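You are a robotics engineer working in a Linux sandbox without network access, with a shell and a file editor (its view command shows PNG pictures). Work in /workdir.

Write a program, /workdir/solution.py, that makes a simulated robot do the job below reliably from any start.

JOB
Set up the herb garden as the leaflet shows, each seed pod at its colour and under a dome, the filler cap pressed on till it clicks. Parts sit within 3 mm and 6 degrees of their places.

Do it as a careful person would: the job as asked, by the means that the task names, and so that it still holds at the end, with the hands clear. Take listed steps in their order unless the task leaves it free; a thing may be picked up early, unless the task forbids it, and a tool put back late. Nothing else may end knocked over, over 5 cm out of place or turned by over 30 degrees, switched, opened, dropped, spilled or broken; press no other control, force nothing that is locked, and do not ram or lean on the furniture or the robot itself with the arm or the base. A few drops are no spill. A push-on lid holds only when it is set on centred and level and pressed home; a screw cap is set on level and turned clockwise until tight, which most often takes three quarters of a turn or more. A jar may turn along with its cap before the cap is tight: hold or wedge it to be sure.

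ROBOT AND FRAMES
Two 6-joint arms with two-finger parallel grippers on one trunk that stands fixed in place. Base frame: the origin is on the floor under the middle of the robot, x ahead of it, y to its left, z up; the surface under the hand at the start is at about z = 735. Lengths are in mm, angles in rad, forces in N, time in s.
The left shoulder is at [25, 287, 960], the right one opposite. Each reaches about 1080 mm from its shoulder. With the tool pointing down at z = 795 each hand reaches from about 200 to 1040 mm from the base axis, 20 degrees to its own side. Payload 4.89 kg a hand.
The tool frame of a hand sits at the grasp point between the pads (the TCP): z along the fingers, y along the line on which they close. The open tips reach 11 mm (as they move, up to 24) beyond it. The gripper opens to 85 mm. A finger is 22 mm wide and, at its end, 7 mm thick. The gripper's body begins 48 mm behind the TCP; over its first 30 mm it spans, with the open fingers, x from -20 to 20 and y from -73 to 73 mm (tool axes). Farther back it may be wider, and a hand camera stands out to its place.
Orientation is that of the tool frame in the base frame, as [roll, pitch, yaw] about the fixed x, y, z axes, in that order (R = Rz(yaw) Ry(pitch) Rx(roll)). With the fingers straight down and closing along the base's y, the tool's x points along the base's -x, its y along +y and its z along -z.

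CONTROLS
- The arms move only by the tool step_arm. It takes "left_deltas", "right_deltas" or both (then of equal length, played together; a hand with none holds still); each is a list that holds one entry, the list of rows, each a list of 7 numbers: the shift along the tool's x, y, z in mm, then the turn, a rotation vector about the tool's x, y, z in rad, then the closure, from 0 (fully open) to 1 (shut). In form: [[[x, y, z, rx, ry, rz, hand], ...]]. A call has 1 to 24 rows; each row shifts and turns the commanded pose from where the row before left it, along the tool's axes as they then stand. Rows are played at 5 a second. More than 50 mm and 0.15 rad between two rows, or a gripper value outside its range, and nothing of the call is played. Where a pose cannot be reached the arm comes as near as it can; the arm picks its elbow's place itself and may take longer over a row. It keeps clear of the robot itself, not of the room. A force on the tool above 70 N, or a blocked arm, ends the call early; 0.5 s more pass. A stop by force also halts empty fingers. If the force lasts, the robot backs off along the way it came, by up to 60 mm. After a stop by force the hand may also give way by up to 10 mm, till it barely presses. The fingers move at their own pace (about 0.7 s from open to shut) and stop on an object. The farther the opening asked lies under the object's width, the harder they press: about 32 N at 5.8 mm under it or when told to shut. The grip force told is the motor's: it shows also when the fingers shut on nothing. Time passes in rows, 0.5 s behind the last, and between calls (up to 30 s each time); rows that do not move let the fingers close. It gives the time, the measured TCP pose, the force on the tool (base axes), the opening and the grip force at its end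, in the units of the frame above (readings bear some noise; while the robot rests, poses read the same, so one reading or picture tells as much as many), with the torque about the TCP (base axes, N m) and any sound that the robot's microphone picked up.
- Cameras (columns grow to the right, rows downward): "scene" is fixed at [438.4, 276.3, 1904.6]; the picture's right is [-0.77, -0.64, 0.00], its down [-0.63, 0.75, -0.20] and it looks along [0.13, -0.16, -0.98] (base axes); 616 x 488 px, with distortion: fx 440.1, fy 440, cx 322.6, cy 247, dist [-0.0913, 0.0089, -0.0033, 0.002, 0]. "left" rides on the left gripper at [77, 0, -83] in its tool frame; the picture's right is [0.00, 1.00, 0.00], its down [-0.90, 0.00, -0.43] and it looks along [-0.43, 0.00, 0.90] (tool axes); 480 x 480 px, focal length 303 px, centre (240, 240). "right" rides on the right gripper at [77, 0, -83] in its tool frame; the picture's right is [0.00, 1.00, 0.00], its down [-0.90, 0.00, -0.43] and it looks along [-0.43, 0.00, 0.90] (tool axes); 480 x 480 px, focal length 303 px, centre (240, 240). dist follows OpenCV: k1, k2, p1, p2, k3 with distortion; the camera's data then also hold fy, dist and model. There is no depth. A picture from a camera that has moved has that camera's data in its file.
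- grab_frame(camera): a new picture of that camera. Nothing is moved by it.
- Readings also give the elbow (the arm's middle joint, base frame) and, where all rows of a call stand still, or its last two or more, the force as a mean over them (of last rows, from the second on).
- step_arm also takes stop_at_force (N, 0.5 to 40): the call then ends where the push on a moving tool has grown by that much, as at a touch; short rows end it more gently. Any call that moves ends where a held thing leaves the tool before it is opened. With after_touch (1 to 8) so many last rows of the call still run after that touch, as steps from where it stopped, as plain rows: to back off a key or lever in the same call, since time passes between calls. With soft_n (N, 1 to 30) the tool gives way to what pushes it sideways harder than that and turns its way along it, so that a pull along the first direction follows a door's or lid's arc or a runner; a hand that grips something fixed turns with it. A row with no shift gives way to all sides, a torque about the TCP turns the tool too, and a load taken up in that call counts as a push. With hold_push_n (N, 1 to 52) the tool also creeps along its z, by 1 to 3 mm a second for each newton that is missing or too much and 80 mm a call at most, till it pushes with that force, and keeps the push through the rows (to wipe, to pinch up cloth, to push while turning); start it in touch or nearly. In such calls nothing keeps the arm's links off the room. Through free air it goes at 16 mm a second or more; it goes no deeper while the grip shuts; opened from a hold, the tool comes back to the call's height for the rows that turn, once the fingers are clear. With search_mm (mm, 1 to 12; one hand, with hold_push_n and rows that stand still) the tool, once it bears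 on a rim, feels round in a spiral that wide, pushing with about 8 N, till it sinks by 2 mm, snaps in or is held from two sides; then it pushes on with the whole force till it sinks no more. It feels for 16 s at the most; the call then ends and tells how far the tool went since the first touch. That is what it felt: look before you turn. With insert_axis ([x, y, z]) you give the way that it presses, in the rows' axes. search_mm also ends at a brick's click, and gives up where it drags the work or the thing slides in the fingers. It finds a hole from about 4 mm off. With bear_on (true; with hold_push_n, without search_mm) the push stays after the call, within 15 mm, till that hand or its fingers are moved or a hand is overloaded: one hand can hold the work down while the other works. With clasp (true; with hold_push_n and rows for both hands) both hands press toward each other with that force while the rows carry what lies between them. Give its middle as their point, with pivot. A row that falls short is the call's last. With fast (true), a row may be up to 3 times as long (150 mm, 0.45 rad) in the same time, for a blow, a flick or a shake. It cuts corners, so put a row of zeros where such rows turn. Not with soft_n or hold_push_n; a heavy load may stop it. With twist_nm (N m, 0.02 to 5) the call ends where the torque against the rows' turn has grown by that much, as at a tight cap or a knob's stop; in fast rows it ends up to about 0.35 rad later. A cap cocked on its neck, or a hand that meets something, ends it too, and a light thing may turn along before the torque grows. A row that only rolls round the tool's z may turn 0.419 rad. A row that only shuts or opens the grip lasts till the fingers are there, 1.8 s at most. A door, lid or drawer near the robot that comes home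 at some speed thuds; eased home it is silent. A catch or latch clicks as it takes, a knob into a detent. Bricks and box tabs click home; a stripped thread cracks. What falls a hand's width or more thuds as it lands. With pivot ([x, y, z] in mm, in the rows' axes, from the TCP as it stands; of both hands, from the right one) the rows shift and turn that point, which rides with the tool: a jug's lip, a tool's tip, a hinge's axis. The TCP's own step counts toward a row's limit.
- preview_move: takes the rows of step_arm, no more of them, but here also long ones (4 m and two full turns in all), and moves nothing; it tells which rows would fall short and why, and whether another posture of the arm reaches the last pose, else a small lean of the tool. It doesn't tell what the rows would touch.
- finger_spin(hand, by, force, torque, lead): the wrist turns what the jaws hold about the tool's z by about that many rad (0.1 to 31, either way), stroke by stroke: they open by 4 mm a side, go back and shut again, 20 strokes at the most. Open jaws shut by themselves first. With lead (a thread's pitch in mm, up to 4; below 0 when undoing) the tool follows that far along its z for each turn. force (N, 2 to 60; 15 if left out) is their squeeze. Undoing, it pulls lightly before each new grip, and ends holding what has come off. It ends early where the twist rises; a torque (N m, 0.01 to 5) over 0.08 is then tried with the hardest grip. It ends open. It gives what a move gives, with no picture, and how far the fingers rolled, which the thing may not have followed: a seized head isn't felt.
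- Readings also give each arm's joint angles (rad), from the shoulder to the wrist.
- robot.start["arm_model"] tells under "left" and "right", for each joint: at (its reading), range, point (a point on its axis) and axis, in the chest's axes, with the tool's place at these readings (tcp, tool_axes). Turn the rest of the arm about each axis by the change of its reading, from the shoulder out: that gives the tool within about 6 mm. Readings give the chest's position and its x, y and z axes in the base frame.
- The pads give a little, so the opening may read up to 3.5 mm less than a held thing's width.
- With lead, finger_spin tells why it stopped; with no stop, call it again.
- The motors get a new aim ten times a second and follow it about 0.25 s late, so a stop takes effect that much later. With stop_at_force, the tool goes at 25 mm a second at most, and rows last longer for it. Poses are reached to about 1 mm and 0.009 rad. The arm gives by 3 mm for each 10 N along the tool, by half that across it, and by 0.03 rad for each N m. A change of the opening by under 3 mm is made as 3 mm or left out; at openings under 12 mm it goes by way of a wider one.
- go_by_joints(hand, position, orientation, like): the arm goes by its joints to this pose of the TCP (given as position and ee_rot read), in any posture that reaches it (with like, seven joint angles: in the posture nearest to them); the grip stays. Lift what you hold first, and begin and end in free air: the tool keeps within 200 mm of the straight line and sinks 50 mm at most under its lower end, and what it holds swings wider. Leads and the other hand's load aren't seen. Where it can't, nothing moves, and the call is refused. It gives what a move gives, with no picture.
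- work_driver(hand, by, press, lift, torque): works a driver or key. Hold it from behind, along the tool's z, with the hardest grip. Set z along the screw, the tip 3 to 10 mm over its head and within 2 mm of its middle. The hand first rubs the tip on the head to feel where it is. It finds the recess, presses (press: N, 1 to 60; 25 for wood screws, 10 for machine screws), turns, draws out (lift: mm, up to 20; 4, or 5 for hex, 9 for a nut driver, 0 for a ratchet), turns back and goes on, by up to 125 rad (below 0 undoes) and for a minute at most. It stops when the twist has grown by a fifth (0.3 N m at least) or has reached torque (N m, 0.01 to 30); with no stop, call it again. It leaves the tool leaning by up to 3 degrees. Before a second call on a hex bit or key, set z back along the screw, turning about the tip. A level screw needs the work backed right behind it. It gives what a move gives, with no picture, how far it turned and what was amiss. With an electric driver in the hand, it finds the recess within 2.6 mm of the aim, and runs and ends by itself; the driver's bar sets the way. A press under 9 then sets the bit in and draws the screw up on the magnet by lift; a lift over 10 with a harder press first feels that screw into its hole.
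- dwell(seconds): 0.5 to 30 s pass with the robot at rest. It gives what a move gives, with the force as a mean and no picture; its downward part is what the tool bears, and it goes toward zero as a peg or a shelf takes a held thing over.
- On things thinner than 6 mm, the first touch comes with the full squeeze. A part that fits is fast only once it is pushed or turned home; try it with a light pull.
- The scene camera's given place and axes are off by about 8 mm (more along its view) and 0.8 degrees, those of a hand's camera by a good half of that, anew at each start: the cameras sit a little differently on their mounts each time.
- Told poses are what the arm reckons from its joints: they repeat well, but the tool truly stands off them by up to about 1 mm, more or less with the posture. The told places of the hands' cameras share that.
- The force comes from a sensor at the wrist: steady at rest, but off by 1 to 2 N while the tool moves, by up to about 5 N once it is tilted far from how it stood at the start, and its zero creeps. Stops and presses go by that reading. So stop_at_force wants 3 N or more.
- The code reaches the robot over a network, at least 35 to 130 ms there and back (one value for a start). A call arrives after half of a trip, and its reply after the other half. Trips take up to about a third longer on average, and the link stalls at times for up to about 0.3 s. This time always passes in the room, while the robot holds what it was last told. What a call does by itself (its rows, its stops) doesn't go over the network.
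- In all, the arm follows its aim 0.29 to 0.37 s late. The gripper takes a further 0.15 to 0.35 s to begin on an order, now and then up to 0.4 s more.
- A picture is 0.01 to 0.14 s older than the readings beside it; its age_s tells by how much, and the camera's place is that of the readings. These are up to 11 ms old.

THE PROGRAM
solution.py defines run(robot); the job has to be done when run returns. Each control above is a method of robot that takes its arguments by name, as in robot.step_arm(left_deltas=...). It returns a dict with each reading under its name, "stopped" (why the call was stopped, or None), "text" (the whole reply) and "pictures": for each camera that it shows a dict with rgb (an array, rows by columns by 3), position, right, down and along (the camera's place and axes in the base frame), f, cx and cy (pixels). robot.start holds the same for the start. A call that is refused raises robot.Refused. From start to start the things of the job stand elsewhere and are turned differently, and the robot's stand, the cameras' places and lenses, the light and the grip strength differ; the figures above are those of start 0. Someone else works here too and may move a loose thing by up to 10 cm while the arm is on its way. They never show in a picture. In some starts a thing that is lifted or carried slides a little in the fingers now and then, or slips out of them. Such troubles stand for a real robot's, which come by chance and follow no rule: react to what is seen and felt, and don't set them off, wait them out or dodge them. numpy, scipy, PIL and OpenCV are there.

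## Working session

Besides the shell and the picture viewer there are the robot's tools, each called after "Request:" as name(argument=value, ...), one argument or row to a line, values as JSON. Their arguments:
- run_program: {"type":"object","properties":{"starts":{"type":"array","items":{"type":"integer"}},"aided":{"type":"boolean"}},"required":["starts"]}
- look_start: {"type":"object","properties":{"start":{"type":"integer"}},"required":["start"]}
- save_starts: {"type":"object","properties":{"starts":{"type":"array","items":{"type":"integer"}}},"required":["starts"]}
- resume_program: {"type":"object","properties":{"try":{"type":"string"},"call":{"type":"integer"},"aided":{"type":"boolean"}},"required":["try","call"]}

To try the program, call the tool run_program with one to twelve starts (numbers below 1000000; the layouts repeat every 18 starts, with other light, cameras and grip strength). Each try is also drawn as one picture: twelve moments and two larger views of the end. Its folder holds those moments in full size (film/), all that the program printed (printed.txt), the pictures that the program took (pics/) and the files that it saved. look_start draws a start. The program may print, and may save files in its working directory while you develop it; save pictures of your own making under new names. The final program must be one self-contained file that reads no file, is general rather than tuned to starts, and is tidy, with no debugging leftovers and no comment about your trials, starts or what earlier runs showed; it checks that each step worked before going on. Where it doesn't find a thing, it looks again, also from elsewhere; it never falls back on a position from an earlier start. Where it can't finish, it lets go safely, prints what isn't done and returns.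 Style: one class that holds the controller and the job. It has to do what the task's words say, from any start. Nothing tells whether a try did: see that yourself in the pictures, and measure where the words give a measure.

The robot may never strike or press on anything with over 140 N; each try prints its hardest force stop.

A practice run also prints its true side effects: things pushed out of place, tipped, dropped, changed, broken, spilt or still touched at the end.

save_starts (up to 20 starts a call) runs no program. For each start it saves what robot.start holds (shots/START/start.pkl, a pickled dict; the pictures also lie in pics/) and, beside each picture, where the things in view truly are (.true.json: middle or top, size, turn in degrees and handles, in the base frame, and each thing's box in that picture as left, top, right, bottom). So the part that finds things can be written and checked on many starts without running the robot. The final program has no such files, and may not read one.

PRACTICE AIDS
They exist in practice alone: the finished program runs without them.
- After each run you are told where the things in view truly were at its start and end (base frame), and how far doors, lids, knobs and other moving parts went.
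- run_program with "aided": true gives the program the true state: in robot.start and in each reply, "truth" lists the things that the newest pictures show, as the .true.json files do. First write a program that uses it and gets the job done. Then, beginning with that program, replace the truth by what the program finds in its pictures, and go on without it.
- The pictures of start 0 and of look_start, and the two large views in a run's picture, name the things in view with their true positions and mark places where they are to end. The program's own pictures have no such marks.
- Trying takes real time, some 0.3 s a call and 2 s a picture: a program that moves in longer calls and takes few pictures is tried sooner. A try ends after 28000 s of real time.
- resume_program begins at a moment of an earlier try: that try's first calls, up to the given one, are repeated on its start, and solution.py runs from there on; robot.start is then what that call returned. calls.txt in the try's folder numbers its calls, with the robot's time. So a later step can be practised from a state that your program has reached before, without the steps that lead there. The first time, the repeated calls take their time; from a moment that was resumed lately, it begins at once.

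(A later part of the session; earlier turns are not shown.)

```bash
cd /workdir/dev; cat src/00_head.py src/10_geometry.py src/20_robot.py
```

```text
"""Sets up the herb garden: pump, deck, filler cap, net pots, seed pods, domes, lamp post, lamp hood.

The hand cameras calibrate themselves on a survey of the table. Each part is found by fitting the edges
of its model to the pictures, taken by the grasp that leaves the most room at both ends of its way,
measured again in the fingers, lowered by touch and checked in its place.
"""
from functools import lru_cache
from itertools import combinations

import cv2
import numpy as np
from numpy.linalg import inv, norm
from scipy.optimize import least_squares, linear_sum_assignment
from scipy.spatial import ConvexHull
from scipy.spatial.transform import Rotation

UP = np.array([0.0, 0.0, 1.0])
CIRCLE = np.array([(np.cos(a), np.sin(a)) for a in np.radians(np.arange(0, 360, 10))])
HANDS, OTHER = {'left': 1, 'right': -1}, {'left': 'right', 'right': 'left'}
NOTHING = np.zeros((0, 16))


class Record:
    """A bundle of named values."""

    def __init__(self, **values):
        self.__dict__.update(values)


class Mishap(Exception):
    """A step did not work; the message says how."""


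# ---------------------------------------------------------------- poses (4 x 4 matrices, mm)

def unit(v):
    return v / (np.linalg.norm(v, axis=-1, keepdims=True) + 1e-12)


def frame(position=(0, 0, 0), axes=None):
    pose = np.eye(4)
    pose[:3, 3] = position
    if axes is not None:
        pose[:3, :3] = axes
    return pose


def turn(axis, degrees):
    return frame(axes=Rotation.from_euler(axis, degrees, degrees=True).as_matrix())


def raised(pose, height):
    return frame((0, 0, height)) @ pose


def apply(pose, points):
    return np.asarray(points, float) @ pose[:3, :3].T + pose[:3, 3]


def nudged(pose, twist, pivot):
    """The pose shifted by twist[:3] and turned by the rotation vector twist[3:] about a point."""
    axes = Rotation.from_rotvec(twist[3:]).as_matrix()
    return frame(pivot + twist[:3] - axes @ pivot, axes) @ pose


def angle_between(a, b):
    return np.degrees(np.arccos(np.clip(unit(a) @ unit(b), -1, 1)))


def tilt_of(pose):
    return angle_between(pose[:3, 2], UP)


def yaw_of(pose):
    return np.degrees(np.arctan2(pose[1, 0], pose[0, 0]))


def spacing(one, two):
    return norm(one[:3, 3] - two[:3, 3])


def middle_of(thing):
    return apply(thing.pose, thing.kind.middle)


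def tool_down(position, yaw=0, lean=0):
    """Tool pose with the fingers down and the camera facing yaw; lean swings the fingers that way."""
    return frame(position) @ turn('z', yaw) @ turn('y', 180 - lean)


def grid(*axes):
    return np.stack(np.meshgrid(*axes, indexing='ij'), -1).reshape(-1, len(axes)).astype(float)


# ---------------------------------------------------------------- shapes
# A piece is (solids, edges). A solid is a box or a cylinder: middle, half sizes, is round, nine axes' entries.
# An edge sample is a point, the normals of the two faces that meet there, and how squarely both faces
# must be seen for it to show where it is not part of the outline.
MARK, SHARP, SMOOTH = 0.0, 0.15, 1.0


def straight_edge(a, b, normal_1, normal_2, sort=SHARP):
    a, b = np.array(a, float), np.array(b, float)
    length = np.linalg.norm(b - a)
    count = int(min(length / 2.9, 8 + length / 9.7)) + 1
    return [[*(a + (b - a) * (i + 0.5) / count), *normal_1, *normal_2, sort] for i in range(count)]


def outline(x, y, width, depth, z, facing=1, outward=1, sort=SHARP):
    """Edges round a level rectangle."""
    edges = []
    for nx, ny in ((1, 0), (0, 1), (-1, 0), (0, -1)):
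        ends = [(x + (nx - s * ny) * width / 2, y + (ny + s * nx) * depth / 2, z) for s in (-1, 1)]
        edges += straight_edge(*ends, (0, 0, facing), (nx * outward, ny * outward, 0), sort)
    return edges


def solid(x, y, width, depth, low, high, is_round=False):
    return [x, y, (low + high) / 2, width / 2, depth / 2, (high - low) / 2, is_round, *np.eye(3).ravel()]


def block(x, y, width, depth, low, high):
    edges = outline(x, y, width, depth, high) + outline(x, y, width, depth, low, -1)
    for sx, sy in grid((-1, 1), (-1, 1)):
        corner = (x + sx * width / 2, y + sy * depth / 2)
        edges += straight_edge((*corner, low), (*corner, high), (sx, 0, 0), (0, sy, 0))
    return [solid(x, y, width, depth, low, high)], edges


def walls(x, y, width, depth, low, high, thickness):
    """A rectangular tube of these outer sizes."""
    solids = []
    for side in (-0.5, 0.5):
        solids += [solid(x + side * (width - thickness), y, thickness, depth, low, high),
                   solid(x, y + side * (depth - thickness), width, thickness, low, high)]
    mouth = outline(x, y, width - 2 * thickness, depth - 2 * thickness, high, outward=-1, sort=MARK)
    return solids, block(x, y, width, depth, low, high)[1] + mouth


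def hole(x, y, radius, z):
    return [], [[x + radius * c, y + radius * s, z, 0, 0, 1, -c, -s, 0, MARK] for c, s in CIRCLE]


def lathe(x, y, profile):
    """A solid of revolution from (radius, height) pairs, listed from the foot up."""
    profile = np.array(profile, float)
    steps = np.diff(profile, axis=0)
    normals = np.vstack([(0, -1), unit(np.c_[steps[:, 1], -steps[:, 0]]), (0, 1)])
    solids, edges = [], []
    for (radius, z), below, above in zip(profile, normals, normals[1:]):
        edges += [[*((x, y) + radius * out), z, *(below[0] * out), below[1], *(above[0] * out), above[1],
                   SHARP if below @ above < 0.5 else SMOOTH] for out in CIRCLE]
    for (r0, z0), (r1, z1), (across, up) in zip(profile, profile[1:], normals[1:]):
        if z1 > z0:
            solids.append(solid(x, y, 2 * min(r0, r1), 2 * min(r0, r1), z0, z1, True))
            for one, two in zip(CIRCLE, np.roll(CIRCLE, 1, axis=0)):
                out = unit(one + two)
                edges += straight_edge((*((x, y) + r0 * out), z0), (*((x, y) + r1 * out), z1),
                                       (*(across * one), up), (*(across * two), up), SMOOTH)
    return solids, edges


def shape(pieces, clear=False, **traits):
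    """A rigid body made of these pieces; clear tells whether one sees through it."""
    solids = np.array([row for piece in pieces for row in piece[0]], float).reshape(-1, 16)
    edges = np.array([row for piece in pieces for row in piece[1]], float)
    low, high = edges[:, :3].min(0), edges[:, :3].max(0)
    points = edges[np.unique(np.round(edges[:, :3] / 4), axis=0, return_index=True)[1], :3]
    return Record(solids=solids, edges=edges, points=points, middle=(low + high) / 2, size=high - low, clear=clear,
                  **traits)


def placed(solids, pose):
    axes = pose[:3, :3] @ solids[:, 7:].reshape(-1, 3, 3)
    return np.c_[apply(pose, solids[:, :3]), solids[:, 3:7], axes.reshape(-1, 9)]


def grown(solids, margin):
    return np.c_[solids[:, :3], solids[:, 3:6] + margin, solids[:, 6:]]


def as_piece(kind, pose):
    """A shape in this pose, as a piece of a larger one."""
    edges, axes = kind.edges, pose[:3, :3].T
    return placed(kind.solids, pose), np.c_[apply(pose, edges[:, :3]), edges[:, 3:6] @ axes, edges[:, 6:9] @ axes, edges[:, 9]]


def in_solid_axes(solids, points):
    return (points[None] - solids[:, None, :3]) @ solids[:, 7:].reshape(-1, 3, 3)


def gaps(solids, points):
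    """Signed distance of each of the placed solids (rows) from each of the points (columns)."""
    local = np.abs(in_solid_axes(solids, points))
    is_round = solids[:, 6] > 0
    local[is_round, :, 0] = np.hypot(local[is_round, :, 0], local[is_round, :, 1])
    local[is_round, :, 1] = 0
    x, y, z = np.moveaxis(local - solids[:, None, 3:6], -1, 0)
    outside = np.sqrt(np.maximum(x, 0) ** 2 + np.maximum(y, 0) ** 2 + np.maximum(z, 0) ** 2)
    return outside + np.minimum(np.maximum(np.maximum(x, y), z), 0)


def nearby(solids, points, margin):
    """Those of the placed solids that may come within the margin of the points."""
    extent = (np.abs(solids[:, 7:].reshape(-1, 3, 3)) @ solids[:, 3:6, None])[..., 0] + margin
    low, high = points.min(0, initial=np.inf), points.max(0, initial=-np.inf)
    return solids[((solids[:, :3] + extent > low) & (solids[:, :3] - extent < high)).all(1)]


def distances(solids, points, limit):
    """Signed distance of each point from the nearest of the placed solids, up to a limit."""
    return gaps(nearby(solids, points, limit), points).min(0, initial=limit)


def hidden(solids, points, eye):
    """Which of the points have one of the placed solids between them and the eye."""
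    if not len(solids) or not len(points):
        return np.zeros(len(points), bool)
    start = in_solid_axes(solids, points)
    way = in_solid_axes(solids, eye[None]) - start + 1e-9
    half = solids[:, None, 3:6] - 0.3
    crossings = np.stack([(-half - start) / way, (half - start) / way])
    enter, leave = crossings.min(0).max(-1), crossings.max(0).min(-1)
    a = (way[..., :2] ** 2).sum(-1)
    b = (way[..., :2] * start[..., :2]).sum(-1)
    root = np.sqrt(np.maximum(b * b - a * ((start[..., :2] ** 2).sum(-1) - half[..., 0] ** 2), 0))
    is_round = solids[:, 6:7] > 0
    enter = np.where(is_round, np.maximum(enter, (-b - root) / a), enter)
    leave = np.where(is_round, np.minimum(leave, (-b + root) / a), leave)
    return (np.maximum(enter, 0) < np.minimum(leave, 1)).any(0)


# ---------------------------------------------------------------- the robot
WIDE_OPEN, SQUEEZE = 85, 9
ROOMY, EXTRA_MOVE = 36, 15
CAMERA = frame((77.3, 0.4, -83.4)) @ turn('y', -25.5) @ turn('z', 90)
ALL_SIDES = ((0, 15), (90, 10), (0, -12), (0, -33), (-90, 10))
THREE_SIDES = ((0, -33), (-80, 15), (0, 10))
TABLE_TOP = np.array([solid(0, 0, 4000, 4000, -100, 0)])
BEAM = np.array([solid(0, 0, 350, 960, 600, 800)])


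def tip_reach(opening):
    """How far the fingertips stand beyond the TCP: they swing forward as they close."""
    return np.sqrt(57 ** 2 - (opening / 2 - 6.3) ** 2) - 33


@lru_cache(None)
def hand_shape(opening):
    """The gripper in the tool frame. Its body and camera are drawn a little too large."""
    tip = tip_reach(opening)
    fingers = [block(0, side * (opening + inner + outer) / 2, width, outer - inner, tip - back, tip - front)
               for width, inner, outer, back, front in ((22, 0, 8, 5, 0), (22, 0, 11, 10, 5), (22, 0, 13, 40, 10),
                                                        (30, 0, 24, 46, 40), (38, -4, 33, 70, 46)) for side in (-1, 1)]
    fingers.append(block(0, 0, 40, 128 + opening / 5, -100, -48))
    body = [block(0, 0, 80, 80, -190, -90), block(70, 0, 72, 38, -130, -75), block(-43, 0, 32, 42, -130, -77)]
    return shape(fingers + body, fingers=grown(shape(fingers).solids, 1.5))


def open_pads():
    """The edges that the two wide-open finger pads show to the hand's camera, in the tool frame."""
    pieces = []
    for side in (-1, 1):
        ends = (((11, 44.13, -25.4), (11, 44.13, 6)), ((11, 49.31, -25.4), (11, 49.31, 6)),
                ((11, 45, -26.37), (11, 48.4, -26.37)), ((11, 45, 7.73), (11, 48.4, 7.73)),
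                ((-11, 42.77, -25.4), (-11, 42.77, 6)), ((-6, 42.77, 11.2), (6, 42.77, 11.2)))
        for a, b in np.array(ends) * (1, side, 1):
            sight = unit(CAMERA[:3, 3] - (a + b) / 2)
            normal = unit(np.cross(sight, b - a))
            pieces.append(([], straight_edge(a, b, normal, np.cross(unit(b - a), normal), -1)))
    return shape(pieces)


def arm(hand, tool):
    """The arm's posture at a tool pose: the wrist's links, its roll, and how far it is from the shoulder."""
    side, wrist = HANDS[hand], apply(tool, (0, 0, -242))
    offset = wrist - (60, 420 * side, 960)
    heading = np.arctan2(offset[1], offset[0]) + side * np.arcsin(134 / max(norm(offset[:2]), 134))
    out = np.array([np.cos(heading), np.sin(heading), 0])
    link = unit(np.cross(tool[:3, 2], np.cross(UP, out)))
    offset -= 100 * link
    return Record(link=link, roll=np.arctan2(link @ tool[:3, 1], -link @ tool[:3, 0]),
                  stretch=np.hypot(offset @ out, offset[2]) * (offset @ out > 40),
                  joints=np.array([wrist - back * link + aside * side * np.cross(UP, out)
                                   for back, aside in ((0, 0), (50, 0), (100, 0), (100, 65), (100, 130))]))


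def leaning(tool):
    lean = angle_between(tool[:3, 2], -UP)
    return (lean / 14) ** 2 if lean < 58 else np.inf


def strain(hand, tool):
    """How awkward a tool pose is for the arm; infinite where it is out of reach."""
    posture = arm(hand, tool)
    if not 205 < posture.stretch < 808 or abs(posture.roll) > 2.93:
        return np.inf
    return leaning(tool) + (posture.roll / 2) ** 2 + ((posture.stretch - 505) / 270) ** 12


def sweep(hand, start, end, count):
    """Poses from start to end; the wrist rolls the way round that keeps it within its range."""
    rolls = np.linspace(arm(hand, start).roll, arm(hand, end).roll, count + 1)
    poses = np.linspace(start, end, count + 1)
    for pose, roll in zip(poses, rolls):
        z = pose[:3, 2] = unit(pose[:3, 2])
        link = arm(hand, pose).link
        x = pose[:3, 0] = -link * np.cos(roll) - np.cross(z, link) * np.sin(roll)
        pose[:3, 1] = np.cross(z, x)
    return poses


def rows_along(poses):
    """The shifts and turns that lead from each pose to the next."""
    steps = inv(poses[:-1]) @ poses[1:]
    return np.c_[steps[:, :3, 3], Rotation.from_matrix(steps[:, :3, :3]).as_rotvec()]


def path(hand, start, end, stride):
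    """The poses after start that lead to end in rows of at most stride mm."""
    count = 1
    while True:
        poses = sweep(hand, start, end, count)
        rows = rows_along(poses)
        excess = max(norm(rows[:, :3], axis=1).max() / stride, norm(rows[:, 3:], axis=1).max() / 0.145)
        if excess <= 1:
            return poses[1:]
        count = int(count * excess) + 1


def viewpoint(hand, target, distance, yaw, lean, lowest):
    """A tool pose within reach, no lower than lowest, from which the camera has the target clear of the fingers."""
    tool = tool_down((0, 0, 0), yaw, lean)
    sight, camera = apply(tool, (-0.24, 0, 0.97)), apply(tool, (77, 0, -83))
    distance = max(distance, (target[2] - camera[2] - lowest) / sight[2])
    tool[:3, 3] = target - distance * sight - camera
    outward = unit(np.array([max(target[0] - 60, 200), target[1] - 420 * HANDS[hand]]))
    for _ in range(40):
        stretch = arm(hand, tool).stretch
        tool[:2, 3] += 10 * outward * (int(stretch < 235) - int(stretch > 795))
    return tool


def crowding(hand, tool, opening, room):
    """How closely the hand comes to the solids and the edge points of a room; infinite where it would touch."""
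    body = hand_shape(opening)
    points = apply(tool, body.points)
    close = room.points[((room.points > points.min(0) - 12) & (room.points < points.max(0) + 12)).all(1)]
    points = points[points[:, 2] < close[:, 2].max(initial=points[:, 2].min()) + 12]
    clearances = np.r_[gaps(nearby(room.solids, points, 12), points).min(1),
                       distances(placed(body.solids, tool), close, 12).min(initial=12),
                       distances(room.solids, arm(hand, tool).joints, 82).min() - 70,
                       distances(room.furniture, apply(tool, body.points[::9]), 32).min() - 20]
    return np.inf if clearances.min() < 0.8 else np.maximum(30 / clearances ** 2 - 0.2, 0).sum()


def cost_of(move):
    return move.cost
```

```bash
cd /workdir/dev; cat src/25_kit.py src/30_vision.py
```

```text
# ---------------------------------------------------------------- the kit
# A part's origin lies in the middle of its underside, with z up as it is to sit.
HOLES = [(48 * i, -11.8) for i in range(-2, 3)]
STRIP = grid(np.arange(-14, 15, 2), (-41, -40, -39), [5.5])
TRAY_FLOOR, CAP_STROKE, PATIENCE = 4, 3.5, 12
POD_TOP = np.array([(radius * c, radius * s, z) for radius, z in ((8.5, 60), (11.3, 53)) for c, s in CIRCLE])
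ALL_ROUND, ACROSS_Y, ACROSS_X = range(0, 360, 15), (0, 180), (90, 270)
STEEP, SLANTED = (0, -12, 12, -24, 24), (0, -12, 12, -24, 24, -36, 36, -45, 45)


def grasps(spot, width, azimuths, leans=STEEP, cost=0.0):
    """Ways to hold a part that is this wide, with the fingertips reaching down to the origin of the frame spot."""
    found = []
    for azimuth, lean in grid(azimuths, leans):
        aside = np.clip(lean / 7, -6, 6)
        tips = tool_down(UP * (11 - abs(aside)) * abs(np.sin(np.radians(lean))), azimuth, lean)
        found.append(Record(pose=spot @ tips @ frame((-aside, 0, -tip_reach(width))), width=width, cost=cost))
    return found


def side_grasps(height, width, depth, faces, cost=0.0):
    """Ways to hold a part from its side, with the fingertips reaching this far past its axis."""
    spots = [frame(UP * height) @ turn('z', face) @ turn('y', 90) @ frame(-UP * depth) for face in faces]
    return [grasp for spot in spots for grasp in grasps(spot, width, ACROSS_Y, SLANTED + (-54,), cost)]


def end_grasps(length, depth):
    """Ways to hold a lying round part between its two ends."""
    spots = [frame(UP * length / 2) @ turn('z', face) @ turn('y', 90) @ frame(-UP * depth) for face in ACROSS_Y]
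    return [grasp for spot in spots for grasp in grasps(spot, length, ACROSS_X, SLANTED, 2)]


def part(name, pieces, period=360, holds=(), toppled=(), **traits):
    """A kind of thing.

    period: the turn in degrees after which it is the same again, 0 if it is round.
    toppled: the turns that lay it down. entry: how far it goes down into or over its seat.
    nests: how deep it may stand in a hole. shelves: the heights at which other things may lie on it.
    proof, seated_proof: the share of its edges that pictures have to show, loose and in its place.
    leeway: how far across and up it may be off its place.
    """
    usual = dict(entry=0, nests=0, shelves=(), proof=0.4, seated_proof=0.3, leeway=(2.8, 2.2))
    kind = shape(pieces, name=name, period=period, grasps=holds, **usual | traits)
    lying = [attitude @ frame(-kind.middle) for attitude in toppled]
    kind.lying = [raised(pose, -apply(pose, kind.points)[:, 2].min()) for pose in lying]
    return kind


def tray(rack_y, *fittings):
    rim = walls(0, 0, 282.4, 328.4, 0, 10.5, 5)[0], block(0, 0, 282.4, 328.4, 0, 10.5)[1]
    floor = [solid(0, 0, 274, 320, 0, TRAY_FLOOR)], []
    return part('tray', [rim, floor, block(0, rack_y, 256, 40, 4, 26), *fittings], shelves=(26,))


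TRAYS = {'left': tray(-26, walls(-95, -115, 40, 24, 4, 33, 4.3)), 'right': tray(-30.5)}
TANK = part('tank', [walls(0, 0, 259, 118.6, 0, 76, 2.1), walls(0, 74.4, 41, 26.4, 0, 76, 5.2),
                     walls(0, 33.2, 47.4, 37.3, 9, 16.5, 2.7), block(0, 0, 255, 114.5, 0, 9),
                     block(124.4, 0, 6, 114, 9, 70.3), block(-124.4, 0, 6, 114, 9, 70.3)], shelves=(9,))
PUMP = part('pump', [block(0, 0, 39.4, 29.7, 0, 33), lathe(0, 0, [(4.7, 33), (4.7, 43.5)])], 180,
            grasps(frame(UP * 20), 40, ACROSS_X, SLANTED) + grasps(frame(UP * 25), 40, ACROSS_X, cost=4)
            + grasps(frame(UP * 22), 30, ACROSS_Y, SLANTED) + grasps(frame(UP * 35), 9, ALL_ROUND, cost=25),
            [turn('x', 90), turn('y', 90)], entry=8, proof=0.28)
DECK = part('deck', [block(0, 0, 250, 110, 0, 5), lathe(0, 37.2, [(13, 5), (13, 23.5)]), hole(0, 37.2, 8.8, 23.5),
                     *(hole(x, y, 15.8, 5) for x, y in HOLES),
                     *(([], outline(x, -39.8, 36.3, 7.6, 5.3, sort=MARK)) for x, _ in HOLES)], 360,
            grasps(frame((0, 37.2, 8)), 26, ACROSS_X) + grasps(frame((0, 37.2, 8)), 26, ALL_ROUND, cost=4), entry=6,
            shelves=(5.5,), proof=0.38)
CAP = part('filler cap', [lathe(0, 0, [(16.5, 0), (16.5, 13.1)])], 0, grasps(frame(UP * 3), 33, ALL_ROUND),
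           entry=6, proof=0.56)
POT = part('net pot', [lathe(0, 0, [(11.8, 0), (13.8, 20), (15.8, 39.9), (19.1, 39.9), (19.1, 52)]),
                       hole(0, 0, 13.3, 52)], 0,
           grasps(frame(UP * 42.5), 38, ALL_ROUND, SLANTED) + side_grasps(44, 38, 5, ACROSS_Y)
           + side_grasps(25, 29, 5, ACROSS_Y) + end_grasps(52, 6), [turn('y', 80)], entry=40, nests=41, proof=0.48)
POD = part('seed pod', [lathe(0, 0, [(7.5, 0), (9.3, 23), (11.2, 46), (11.2, 60)])], 0,
           grasps(frame(UP * 50), 22, ALL_ROUND, SLANTED) + side_grasps(48, 22, 5, ACROSS_Y) + end_grasps(60, 4),
           [turn('y', 85)], entry=46, nests=48)
DOME = part('dome', [lathe(0, 0, [(20.9, 0), (20.7, 20), (20, 27), (18.3, 32), (12, 35), (5, 36)])], 0,
            grasps(frame(UP * 11), 43, ALL_ROUND), entry=12, clear=True, proof=0.36)
POST = part('lamp post', [block(0, 0, 30, 14, 0, 173), block(0, 0, 22, 9.5, 173, 198)], 180,
            grasps(frame(UP * 148), 14, ACROSS_Y, SLANTED) + grasps(frame(UP * 148), 30, ACROSS_X, SLANTED)
            + [grasp for height in (65, 95, 115, 135) for width, depth, faces, cost in
               ((30, 1, ACROSS_X, 18), (30, 5, ACROSS_X, 4), (30, 12, ACROSS_X, 2), (14, 9, ACROSS_Y, 2))
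               for grasp in side_grasps(height, width, depth, faces, cost + 4 + abs(height - 95) / 20)],
            [turn('x', 90)], entry=57, nests=59, proof=0.44)
HOOD = part('lamp hood', [walls(0, 0, 33, 21, 0, 28, 5.3), block(0, -87.2, 234, 49.2, 0, 13.3),
                          block(0, -36.5, 32.6, 52, 0, 12.6), hole(95.9, -87.2, 5.6, 13.3)], 360,
            grasps(frame((0, -44, 2)), 33, ACROSS_X, SLANTED), entry=25, shelves=(13,), proof=0.5, leeway=(6, 6))
STOCK = ((DECK, 'left'), (HOOD, 'right'), (POT, 'left'), (POD, 'right'), (CAP, 'left'), (DOME, 'right'),
         (POST, 'left'), (PUMP, 'left'))


def leaflet_steps():
    """The steps in the leaflet's order: a kind of part, the step that it sits on, and where on that."""
    def step(kind, base, *offset):
        return Record(kind=kind, base=base, offset=frame(offset), part=None, hue=np.zeros(3), tries=0)

    deck, post = step(DECK, None, 0, 0, 70.3), step(POST, None, 0, 74.4, 19)
    pots = [step(POT, deck, *HOLES[index], -34.6) for index in (2, 1, 3, 0, 4)]
    return [step(PUMP, None, 0, 33.2, 9), deck, step(CAP, deck, 0, 37.2, 19), *pots,
            *(step(POD, pot, 0, 0, 4) for pot in pots), *(step(DOME, pot, 0, 0, 40) for pot in pots),
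            post, step(HOOD, post, 0, 0, 173)]


# ---------------------------------------------------------------- pictures
# What a fit may change: each column is a twist of the size to be expected.
ANY_WAY = np.diag([5, 5, 5, 0.1, 0.1, 0.1])
UPRIGHT = ANY_WAY[:, [0, 1, 2, 5]]
SLIDING = ANY_WAY[:, [0, 1, 5]]


def edge_maps(rgb, blur):
    """A picture's gradient tensor, the slope that counts as faint in it, and the directions of its edges."""
    rgb = cv2.GaussianBlur(rgb, (0, 0), blur)
    gx, gy = cv2.Scharr(rgb, -1, 1, 0, scale=1 / 32), cv2.Scharr(rgb, -1, 0, 1, scale=1 / 32)
    xx, xy, yy = (gx * gx).mean(2), (gx * gy).mean(2), (gy * gy).mean(2)
    faint = 1.6 * float(np.percentile(xx + yy, 35)) ** 0.5 + 0.012 * cv2.GaussianBlur(rgb.mean(2), (0, 0), 2)
    # Directions are doubled angles, so that they can be blurred and do not depend on the sign of the step.
    directions = np.dstack([xx - yy, 2 * xy]) / (xx + yy + faint ** 2)[..., None]
    return np.dstack([xx, 2 * xy, yy]), faint, cv2.GaussianBlur(directions, (0, 0), 1.0)


def make_view(rgb, told, f, centre, fingers=NOTHING):
    """A picture with its camera and its edges. fingers are the placed solids of the hand that took it."""
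    rgb = np.asarray(rgb, np.float32)
    tensor, faint, directions = edge_maps(rgb, 0.7)
    return Record(rgb=rgb, told=told, pose=told, f=f, centre=centre, fingers=fingers,
                  tensor=tensor, faint=faint, fine=directions, coarse=edge_maps(rgb, 1.8)[2])


def view_of(picture, opening):
    axes = Rotation.from_matrix(np.stack([picture['right'], picture['down'], picture['along']], 1)).as_matrix()
    told = frame(picture['position'], axes)
    return make_view(picture['rgb'], told, picture['f'], np.array([picture['cx'], picture['cy']]) - 0.5,
                     placed(hand_shape(round(opening)).fingers, told @ inv(CAMERA)))


def project(view, points):
    local = (points - view.pose[:3, 3]) @ view.pose[:3, :3]
    return view.centre + view.f * local[..., :2] / np.maximum(local[..., 2:], 1.0)


def rays(view, pixels, pose=None):
    axes = (view.pose if pose is None else pose)[:3, :3]
    flat = (pixels - view.centre) / view.f
    return unit(flat @ axes[:, :2].T + axes[:, 2])


def in_picture(view, pixels, margin=4):
    return ((pixels > margin) & (pixels < np.array(view.rgb.shape[1::-1]) - 1 - margin)).all(-1)


def sample(image, pixels):
    """Interpolated values of an image at an array of pixel positions; zero outside it."""
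    flat = pixels.reshape(-1, 2).astype(np.float32)
    padded = np.vstack([flat, np.zeros((1024 - len(flat) % 1024, 2), np.float32)]).reshape(-1, 1024, 2)
    values = cv2.remap(image, padded, None, cv2.INTER_LINEAR)
    return values.reshape(-1, *image.shape[2:])[:len(flat)].reshape(*pixels.shape[:-1], *image.shape[2:])


def image_normals(view, points, tangents):
    along = unit(project(view, points + tangents) - project(view, points))
    return np.stack([-along[..., 1], along[..., 0]], -1)


def visible_edges(kind, pose, view, others):
    """Indices, places and normals in the picture of the edge samples that this view should show."""
    points = apply(pose, kind.edges[:, :3])
    sight = unit(apply(inv(pose), view.pose[:3, 3]) - kind.edges[:, :3])
    facing_1, facing_2 = (kind.edges[:, 3:6] * sight).sum(1), (kind.edges[:, 6:9] * sight).sum(1)
    tangents = unit(np.cross(kind.edges[:, 3:6], kind.edges[:, 6:9]))
    crease = np.minimum(facing_1, facing_2) > kind.edges[:, 9]
    shows = ((facing_1 * facing_2 < 0) | crease) & (np.abs((tangents * sight).sum(1)) < 0.985)
    index = np.flatnonzero(shows & in_picture(view, project(view, points)))
    blockers = in_sight_line(np.vstack([placed(kind.solids, pose), view.fingers, others]), kind, pose, view)
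    index = index[~hidden(blockers, points[index], view.pose[:3, 3])]
    return index, points[index], image_normals(view, points[index], tangents[index] @ pose[:3, :3].T)


def in_sight_line(solids, kind, pose, view):
    """Those of the solids that are near enough to the line of sight to hide some of a thing."""
    middle = apply(pose, kind.middle)
    way = unit(view.pose[:3, 3] - middle)
    offset = solids[:, :3] - middle
    aside = norm(offset - np.maximum(offset @ way, 0)[:, None] * way, axis=1)
    return solids[aside < norm(solids[:, 3:6], axis=1) + norm(kind.size) / 2]


def nearest_edges(view, points, normals, span):
    """Offset in pixels along each normal to the likeliest edge in the picture, and how distinct it is."""
    steps = np.arange(-np.ceil(span) - 1, np.ceil(span) + 1.1, 0.5)
    along = normals[:, ::-1] * (1, -1)
    pixels = project(view, points)[:, None] + steps[:, None] * normals[:, None]
    tensor = sum(sample(view.tensor, pixels + shift * along[:, None]) for shift in (-1.2, 0, 1.2)) / 3
    across = (tensor * np.c_[normals[:, 0] ** 2, normals.prod(1), normals[:, 1] ** 2][:, None]).sum(-1)
    total = tensor[..., 0] + tensor[..., 2]
    distinct = (np.maximum(2 * across - total, 0) / (total + sample(view.faint, pixels) ** 2 + 1e-6))[:, 2:-2]
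    slope = np.sqrt(np.maximum(across, 0))
    before, here, after = slope[:, :-4], slope[:, 2:-2], slope[:, 4:]
    distinct *= (here >= slope[:, 1:-3]) & (here > slope[:, 3:-1])
    offset = steps[2:-2] + np.clip(0.5 * (after - before) / np.maximum(2 * here - before - after, 1e-6), -0.6, 0.6)
    best = np.arange(len(points)), (distinct * np.sqrt(here) * np.exp(-(offset / span) ** 2)).argmax(1)
    return offset[best], distinct[best]


def match(kind, pose, views, others):
    """The share of a thing's expected edges that the views show, and how many edge samples they expect."""
    found = [np.zeros(0)]
    for view in views:
        _, points, normals = visible_edges(kind, pose, view, others)
        if len(points):
            offset, distinct = nearest_edges(view, points, normals, 2)
            found.append(distinct * np.exp(-(offset / 1.5) ** 2))
    found = np.concatenate(found)
    return found.sum() / (len(found) + 3), len(found)


def fit(kind, pose, views, others, freedom, spans=(5, 3, 2, 1.5), pivot=None):
    """Refines a pose on the edges in the views. freedom's columns are the twists to expect about the pivot."""
    start, amounts = pose, np.zeros(freedom.shape[1])
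    pivot = apply(pose, kind.middle) if pivot is None else pivot
    for span in spans:
        slopes, misses, weights = [], [], []
        for view in views:
            _, points, normals = visible_edges(kind, pose, view, others)
            if len(points):
                offset, distinct = nearest_edges(view, points, normals, span)
                pixels = project(view, points)
                shift = np.stack([((project(view, points + axis) - pixels) * normals).sum(1) for axis in np.eye(3)], 1)
                slopes.append(np.c_[shift, np.cross(points - pivot, shift)] @ freedom)
                misses.append(offset + slopes[-1] @ amounts)
                weights.append(distinct)
        if not slopes:
            break
        slopes, misses, weights = np.vstack(slopes), np.concatenate(misses), np.concatenate(weights)
        for scale in (1, 0.6, 0.4, 0.4, 0.4):
            trust = weights / (1 + ((misses - slopes @ amounts) / (span * scale)) ** 2) ** 2
            amounts = np.linalg.solve(slopes.T * trust @ slopes + np.eye(len(amounts)), slopes.T @ (trust * misses))
        pose = nudged(start, freedom @ amounts, pivot)
    return pose


def shift_scores(kind, pose, shifts, views, coarse=False):
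    """For each shift of a pose, from -1 to 1, how well the pictures' edges run along the thing's."""
    total, count = np.zeros(len(shifts)), 10
    for view in views:
        _, points, normals = visible_edges(kind, pose, view, NOTHING)
        if len(points):
            stride = len(points) // 60 + 1
            x, y, z = (np.float32(a)[:, None] + np.float32(b) for a, b in
                       zip(apply(inv(view.pose), points[::stride]).T, (shifts @ view.pose[:3, :3]).T))
            scale = np.float32(view.f) / np.maximum(z, 1)
            found = cv2.remap(view.coarse if coarse else view.fine, x * scale + np.float32(view.centre[0]),
                              y * scale + np.float32(view.centre[1]), cv2.INTER_LINEAR)
            nx, ny = np.float32(normals[::stride]).T
            total += stride * ((nx * nx - ny * ny) @ found[..., 0] + 2 * nx * ny @ found[..., 1])
            count += len(points)
    return total / count


def likeliest(kind, poses, shifts, views, reluctance=0.0):
    """The best of these poses under any of these shifts; reluctance is the cost of a mm of shift."""
    scores = np.array([shift_scores(kind, pose, shifts, views) for pose in poses]) - reluctance * norm(shifts, axis=1)
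    pose, shift = np.unravel_index(scores.argmax(), scores.shape)
    return frame(shifts[shift]) @ poses[pose]


def perched(kind, seat, views):
    """The likeliest pose of a part that is in its seat or has caught on the way in."""
    middle, aside = apply(seat, kind.middle), np.arange(-15, 16, 1.5)
    tilts = np.arctan(np.arange(-20, 21, 5) / max(kind.size.max(), 50))
    poses = [nudged(seat, np.r_[0, 0, 0, tilt, 0], middle) for tilt in grid(tilts, tilts)]
    return likeliest(kind, poses, grid(aside, aside, np.arange(0, kind.entry + 9, 2)), views_of(middle, views, 4))


def views_of(point, views, count):
    """The nearest of the views that have this point in sight."""
    showing = [view for view in views if in_picture(view, project(view, point), 15)
               and not hidden(view.fingers, point[None], view.pose[:3, 3])[0]]
    return sorted(showing, key=lambda view: norm(view.pose[:3, 3] - point))[:count]


def search(kind, rests, low, high, floor, views, count):
    """The likeliest poses of a thing that rests in one of these ways between two corners of an area."""
    reach = max(norm(apply(rest, kind.edges[:, :3])[:, :2], axis=1).max() for rest in rests)
    step = 5 if reach > 80 else 2
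    attitudes = [turn('z', yaw) @ rest for rest in rests for yaw in
                 np.arange(0, kind.period + 0.1 if tilt_of(rest) < 1 else 360, np.degrees(2 * step / reach))]
    shifts = grid(*[step * np.arange(-15, 16)] * 2, [0])
    cells = grid(*(np.arange(a + 15 * step, b + 15 * step, 31 * step) for a, b in zip(low, high)), [floor])
    scores = np.array([[shift_scores(kind, frame(cell) @ attitude, shifts, near, step > 2) for attitude in attitudes]
                       for cell, near in ((cell, views_of(cell, views, 4)) for cell in cells)])
    places, best, poses = cells[:, None] + shifts, scores.max(1), []
    for _ in range(count):
        cell, shift = np.unravel_index(best.argmax(), best.shape)
        poses.append(frame(places[cell, shift]) @ attitudes[scores[cell, :, shift].argmax()])
        best[norm(places - places[cell, shift], axis=-1) < 6 * step] = -1
    return poses


def colours(view, points):
    return sample(view.rgb, project(view, points))


def hue(points, views, solids):
    """A unit vector for the colour of a surface, whatever its brightness."""
    seen = [np.ones((1, 3))]
    for view in views_of(points.mean(0), views, 4):
        seen.append(colours(view, points[~hidden(solids, points, view.pose[:3, 3])]))
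    shades = np.log(np.vstack(seen) + 20)
    return unit(np.median(shades - shades.mean(1, keepdims=True), axis=0))


def darkest_patch(views, low, high, floor, width=280):
    """The middle of the darkest square of this width on a level surface."""
    xs, ys = (np.arange(a - width / 2, b + width / 2, 10) for a, b in zip(low, high))
    points = grid(xs, ys, [floor])
    seen = np.array([in_picture(view, project(view, points)) & ~hidden(view.fingers, points, view.pose[:3, 3])
                     for view in views])
    shade = np.array([np.log((colours(view, points).max(1) + 5) / view.rgb.mean()) for view in views])
    shade = np.clip((shade * seen).sum(0) / np.maximum(seen.sum(0), 1), -0.4, 0).reshape(len(xs), len(ys))
    return points[cv2.blur(shade, (width // 10,) * 2, borderType=cv2.BORDER_CONSTANT).argmin()]


def greyscale(channel):
    return (255 * (channel / 255) ** 0.7).astype(np.uint8)


def unexplained_segments(view, things):
    """The ends of the long straight edges in a view that belong to none of these things."""
    ends = np.vstack([cv2.createLineSegmentDetector().detect(greyscale(view.rgb[..., channel]))[0]
                      for channel in (0, 2)]).reshape(-1, 2, 2)
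    ends = ends[norm(ends[:, 1] - ends[:, 0], axis=1) > 35]
    length, along = norm(ends[:, 1] - ends[:, 0], axis=1), unit(ends[:, 1] - ends[:, 0])
    hits = np.zeros(len(ends))
    for thing in things:
        _, points, normals = visible_edges(thing.kind, thing.pose, view, NOTHING)
        offset = project(view, points)[:, None] - ends.mean(1)
        ahead, aside = (np.abs((offset * axis).sum(2)) for axis in (along, along[:, ::-1] * (1, -1)))
        hits += ((ahead < length / 2) & (aside < 3) & (np.abs(normals @ along.T) < 0.04)).sum(0)
    return ends[hits < length / 18]


def straight_lines(views, floor, things, known, count):
    """Straight edges above the floor and off the known solids that the views agree on, the clearest first."""
    segments = [(view, rays(view, unexplained_segments(view, things))) for view in views]
    lines = [np.zeros((0, 2, 3))]
    for (one, rays_1), (two, rays_2) in combinations(segments, 2):
        planes = np.cross(rays_2[:, 0], rays_2[:, 1])
        way = planes @ (two.pose[:3, 3] - one.pose[:3, 3]) / (rays_1 @ planes.T + 1e-12)
        ends = (one.pose[:3, 3] + way[..., None] * rays_1[:, :, None]).swapaxes(1, 2).reshape(-1, 2, 3)
        length, height = norm(ends[:, 0] - ends[:, 1], axis=1), ends[..., 2] - floor
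        lines.append(ends[(length > 50) & (length < 190) & (height.min(1) > -3) & (height.max(1) < 215)
                          & (height.mean(1) > 9) & (height.min(1) < 100)])
    lines = np.vstack(lines)
    points = np.linspace(lines[:, 0], lines[:, 1], 12, axis=1)
    scores, counts = np.zeros(len(lines)), np.full(len(lines), 2.0)
    for view in views:
        pixels = project(view, points)
        nx, ny = np.moveaxis(image_normals(view, points, unit(lines[:, 1:] - lines[:, :1])), -1, 0)
        scores += (sample(view.fine, pixels) * np.stack([nx * nx - ny * ny, 2 * nx * ny], -1)).sum(-1).mean(1)
        counts += in_picture(view, pixels).mean(1)
    points, distinct = points[np.argsort(-scores / counts)[:5000]], []
    while len(points) and len(distinct) < count:
        line, along = points[0], unit(points[0, -1] - points[0, 0])
        points = points[norm(np.cross(points[:, [0, -1]] - line[0], along), axis=2).max(1) > 6]
        if np.median(distances(known, line, 10)) > 5:
            distinct.append((line.mean(0), along))
    return distinct


def poses_along(kind, point, along, views):
    """Likely poses of a long thing that has one of its long edges on this line."""
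    axes = Rotation.align_vectors([along], [UP])[0].as_matrix()
    centred = frame(-kind.middle)

    def shifted(poses, *steps):
        shifts = grid(*steps) @ axes.T
        scores = np.array([shift_scores(kind, pose @ centred, shifts, views) for pose in poses])
        return [frame(shifts[scores[i].argmax()]) @ poses[i] for i in np.argsort(-scores.max(1))]

    across = np.arange(-18, 19, 1.5)
    for rolled in shifted([frame(point, axes) @ turn('z', roll) for roll in range(0, 180, 12)], across, across, [0])[:2]:
        for pose in shifted([rolled, rolled @ turn('x', 180)], (-1.5, 0, 1.5), (-1.5, 0, 1.5), np.arange(-90, 90, 1.5)):
            yield pose @ centred
```

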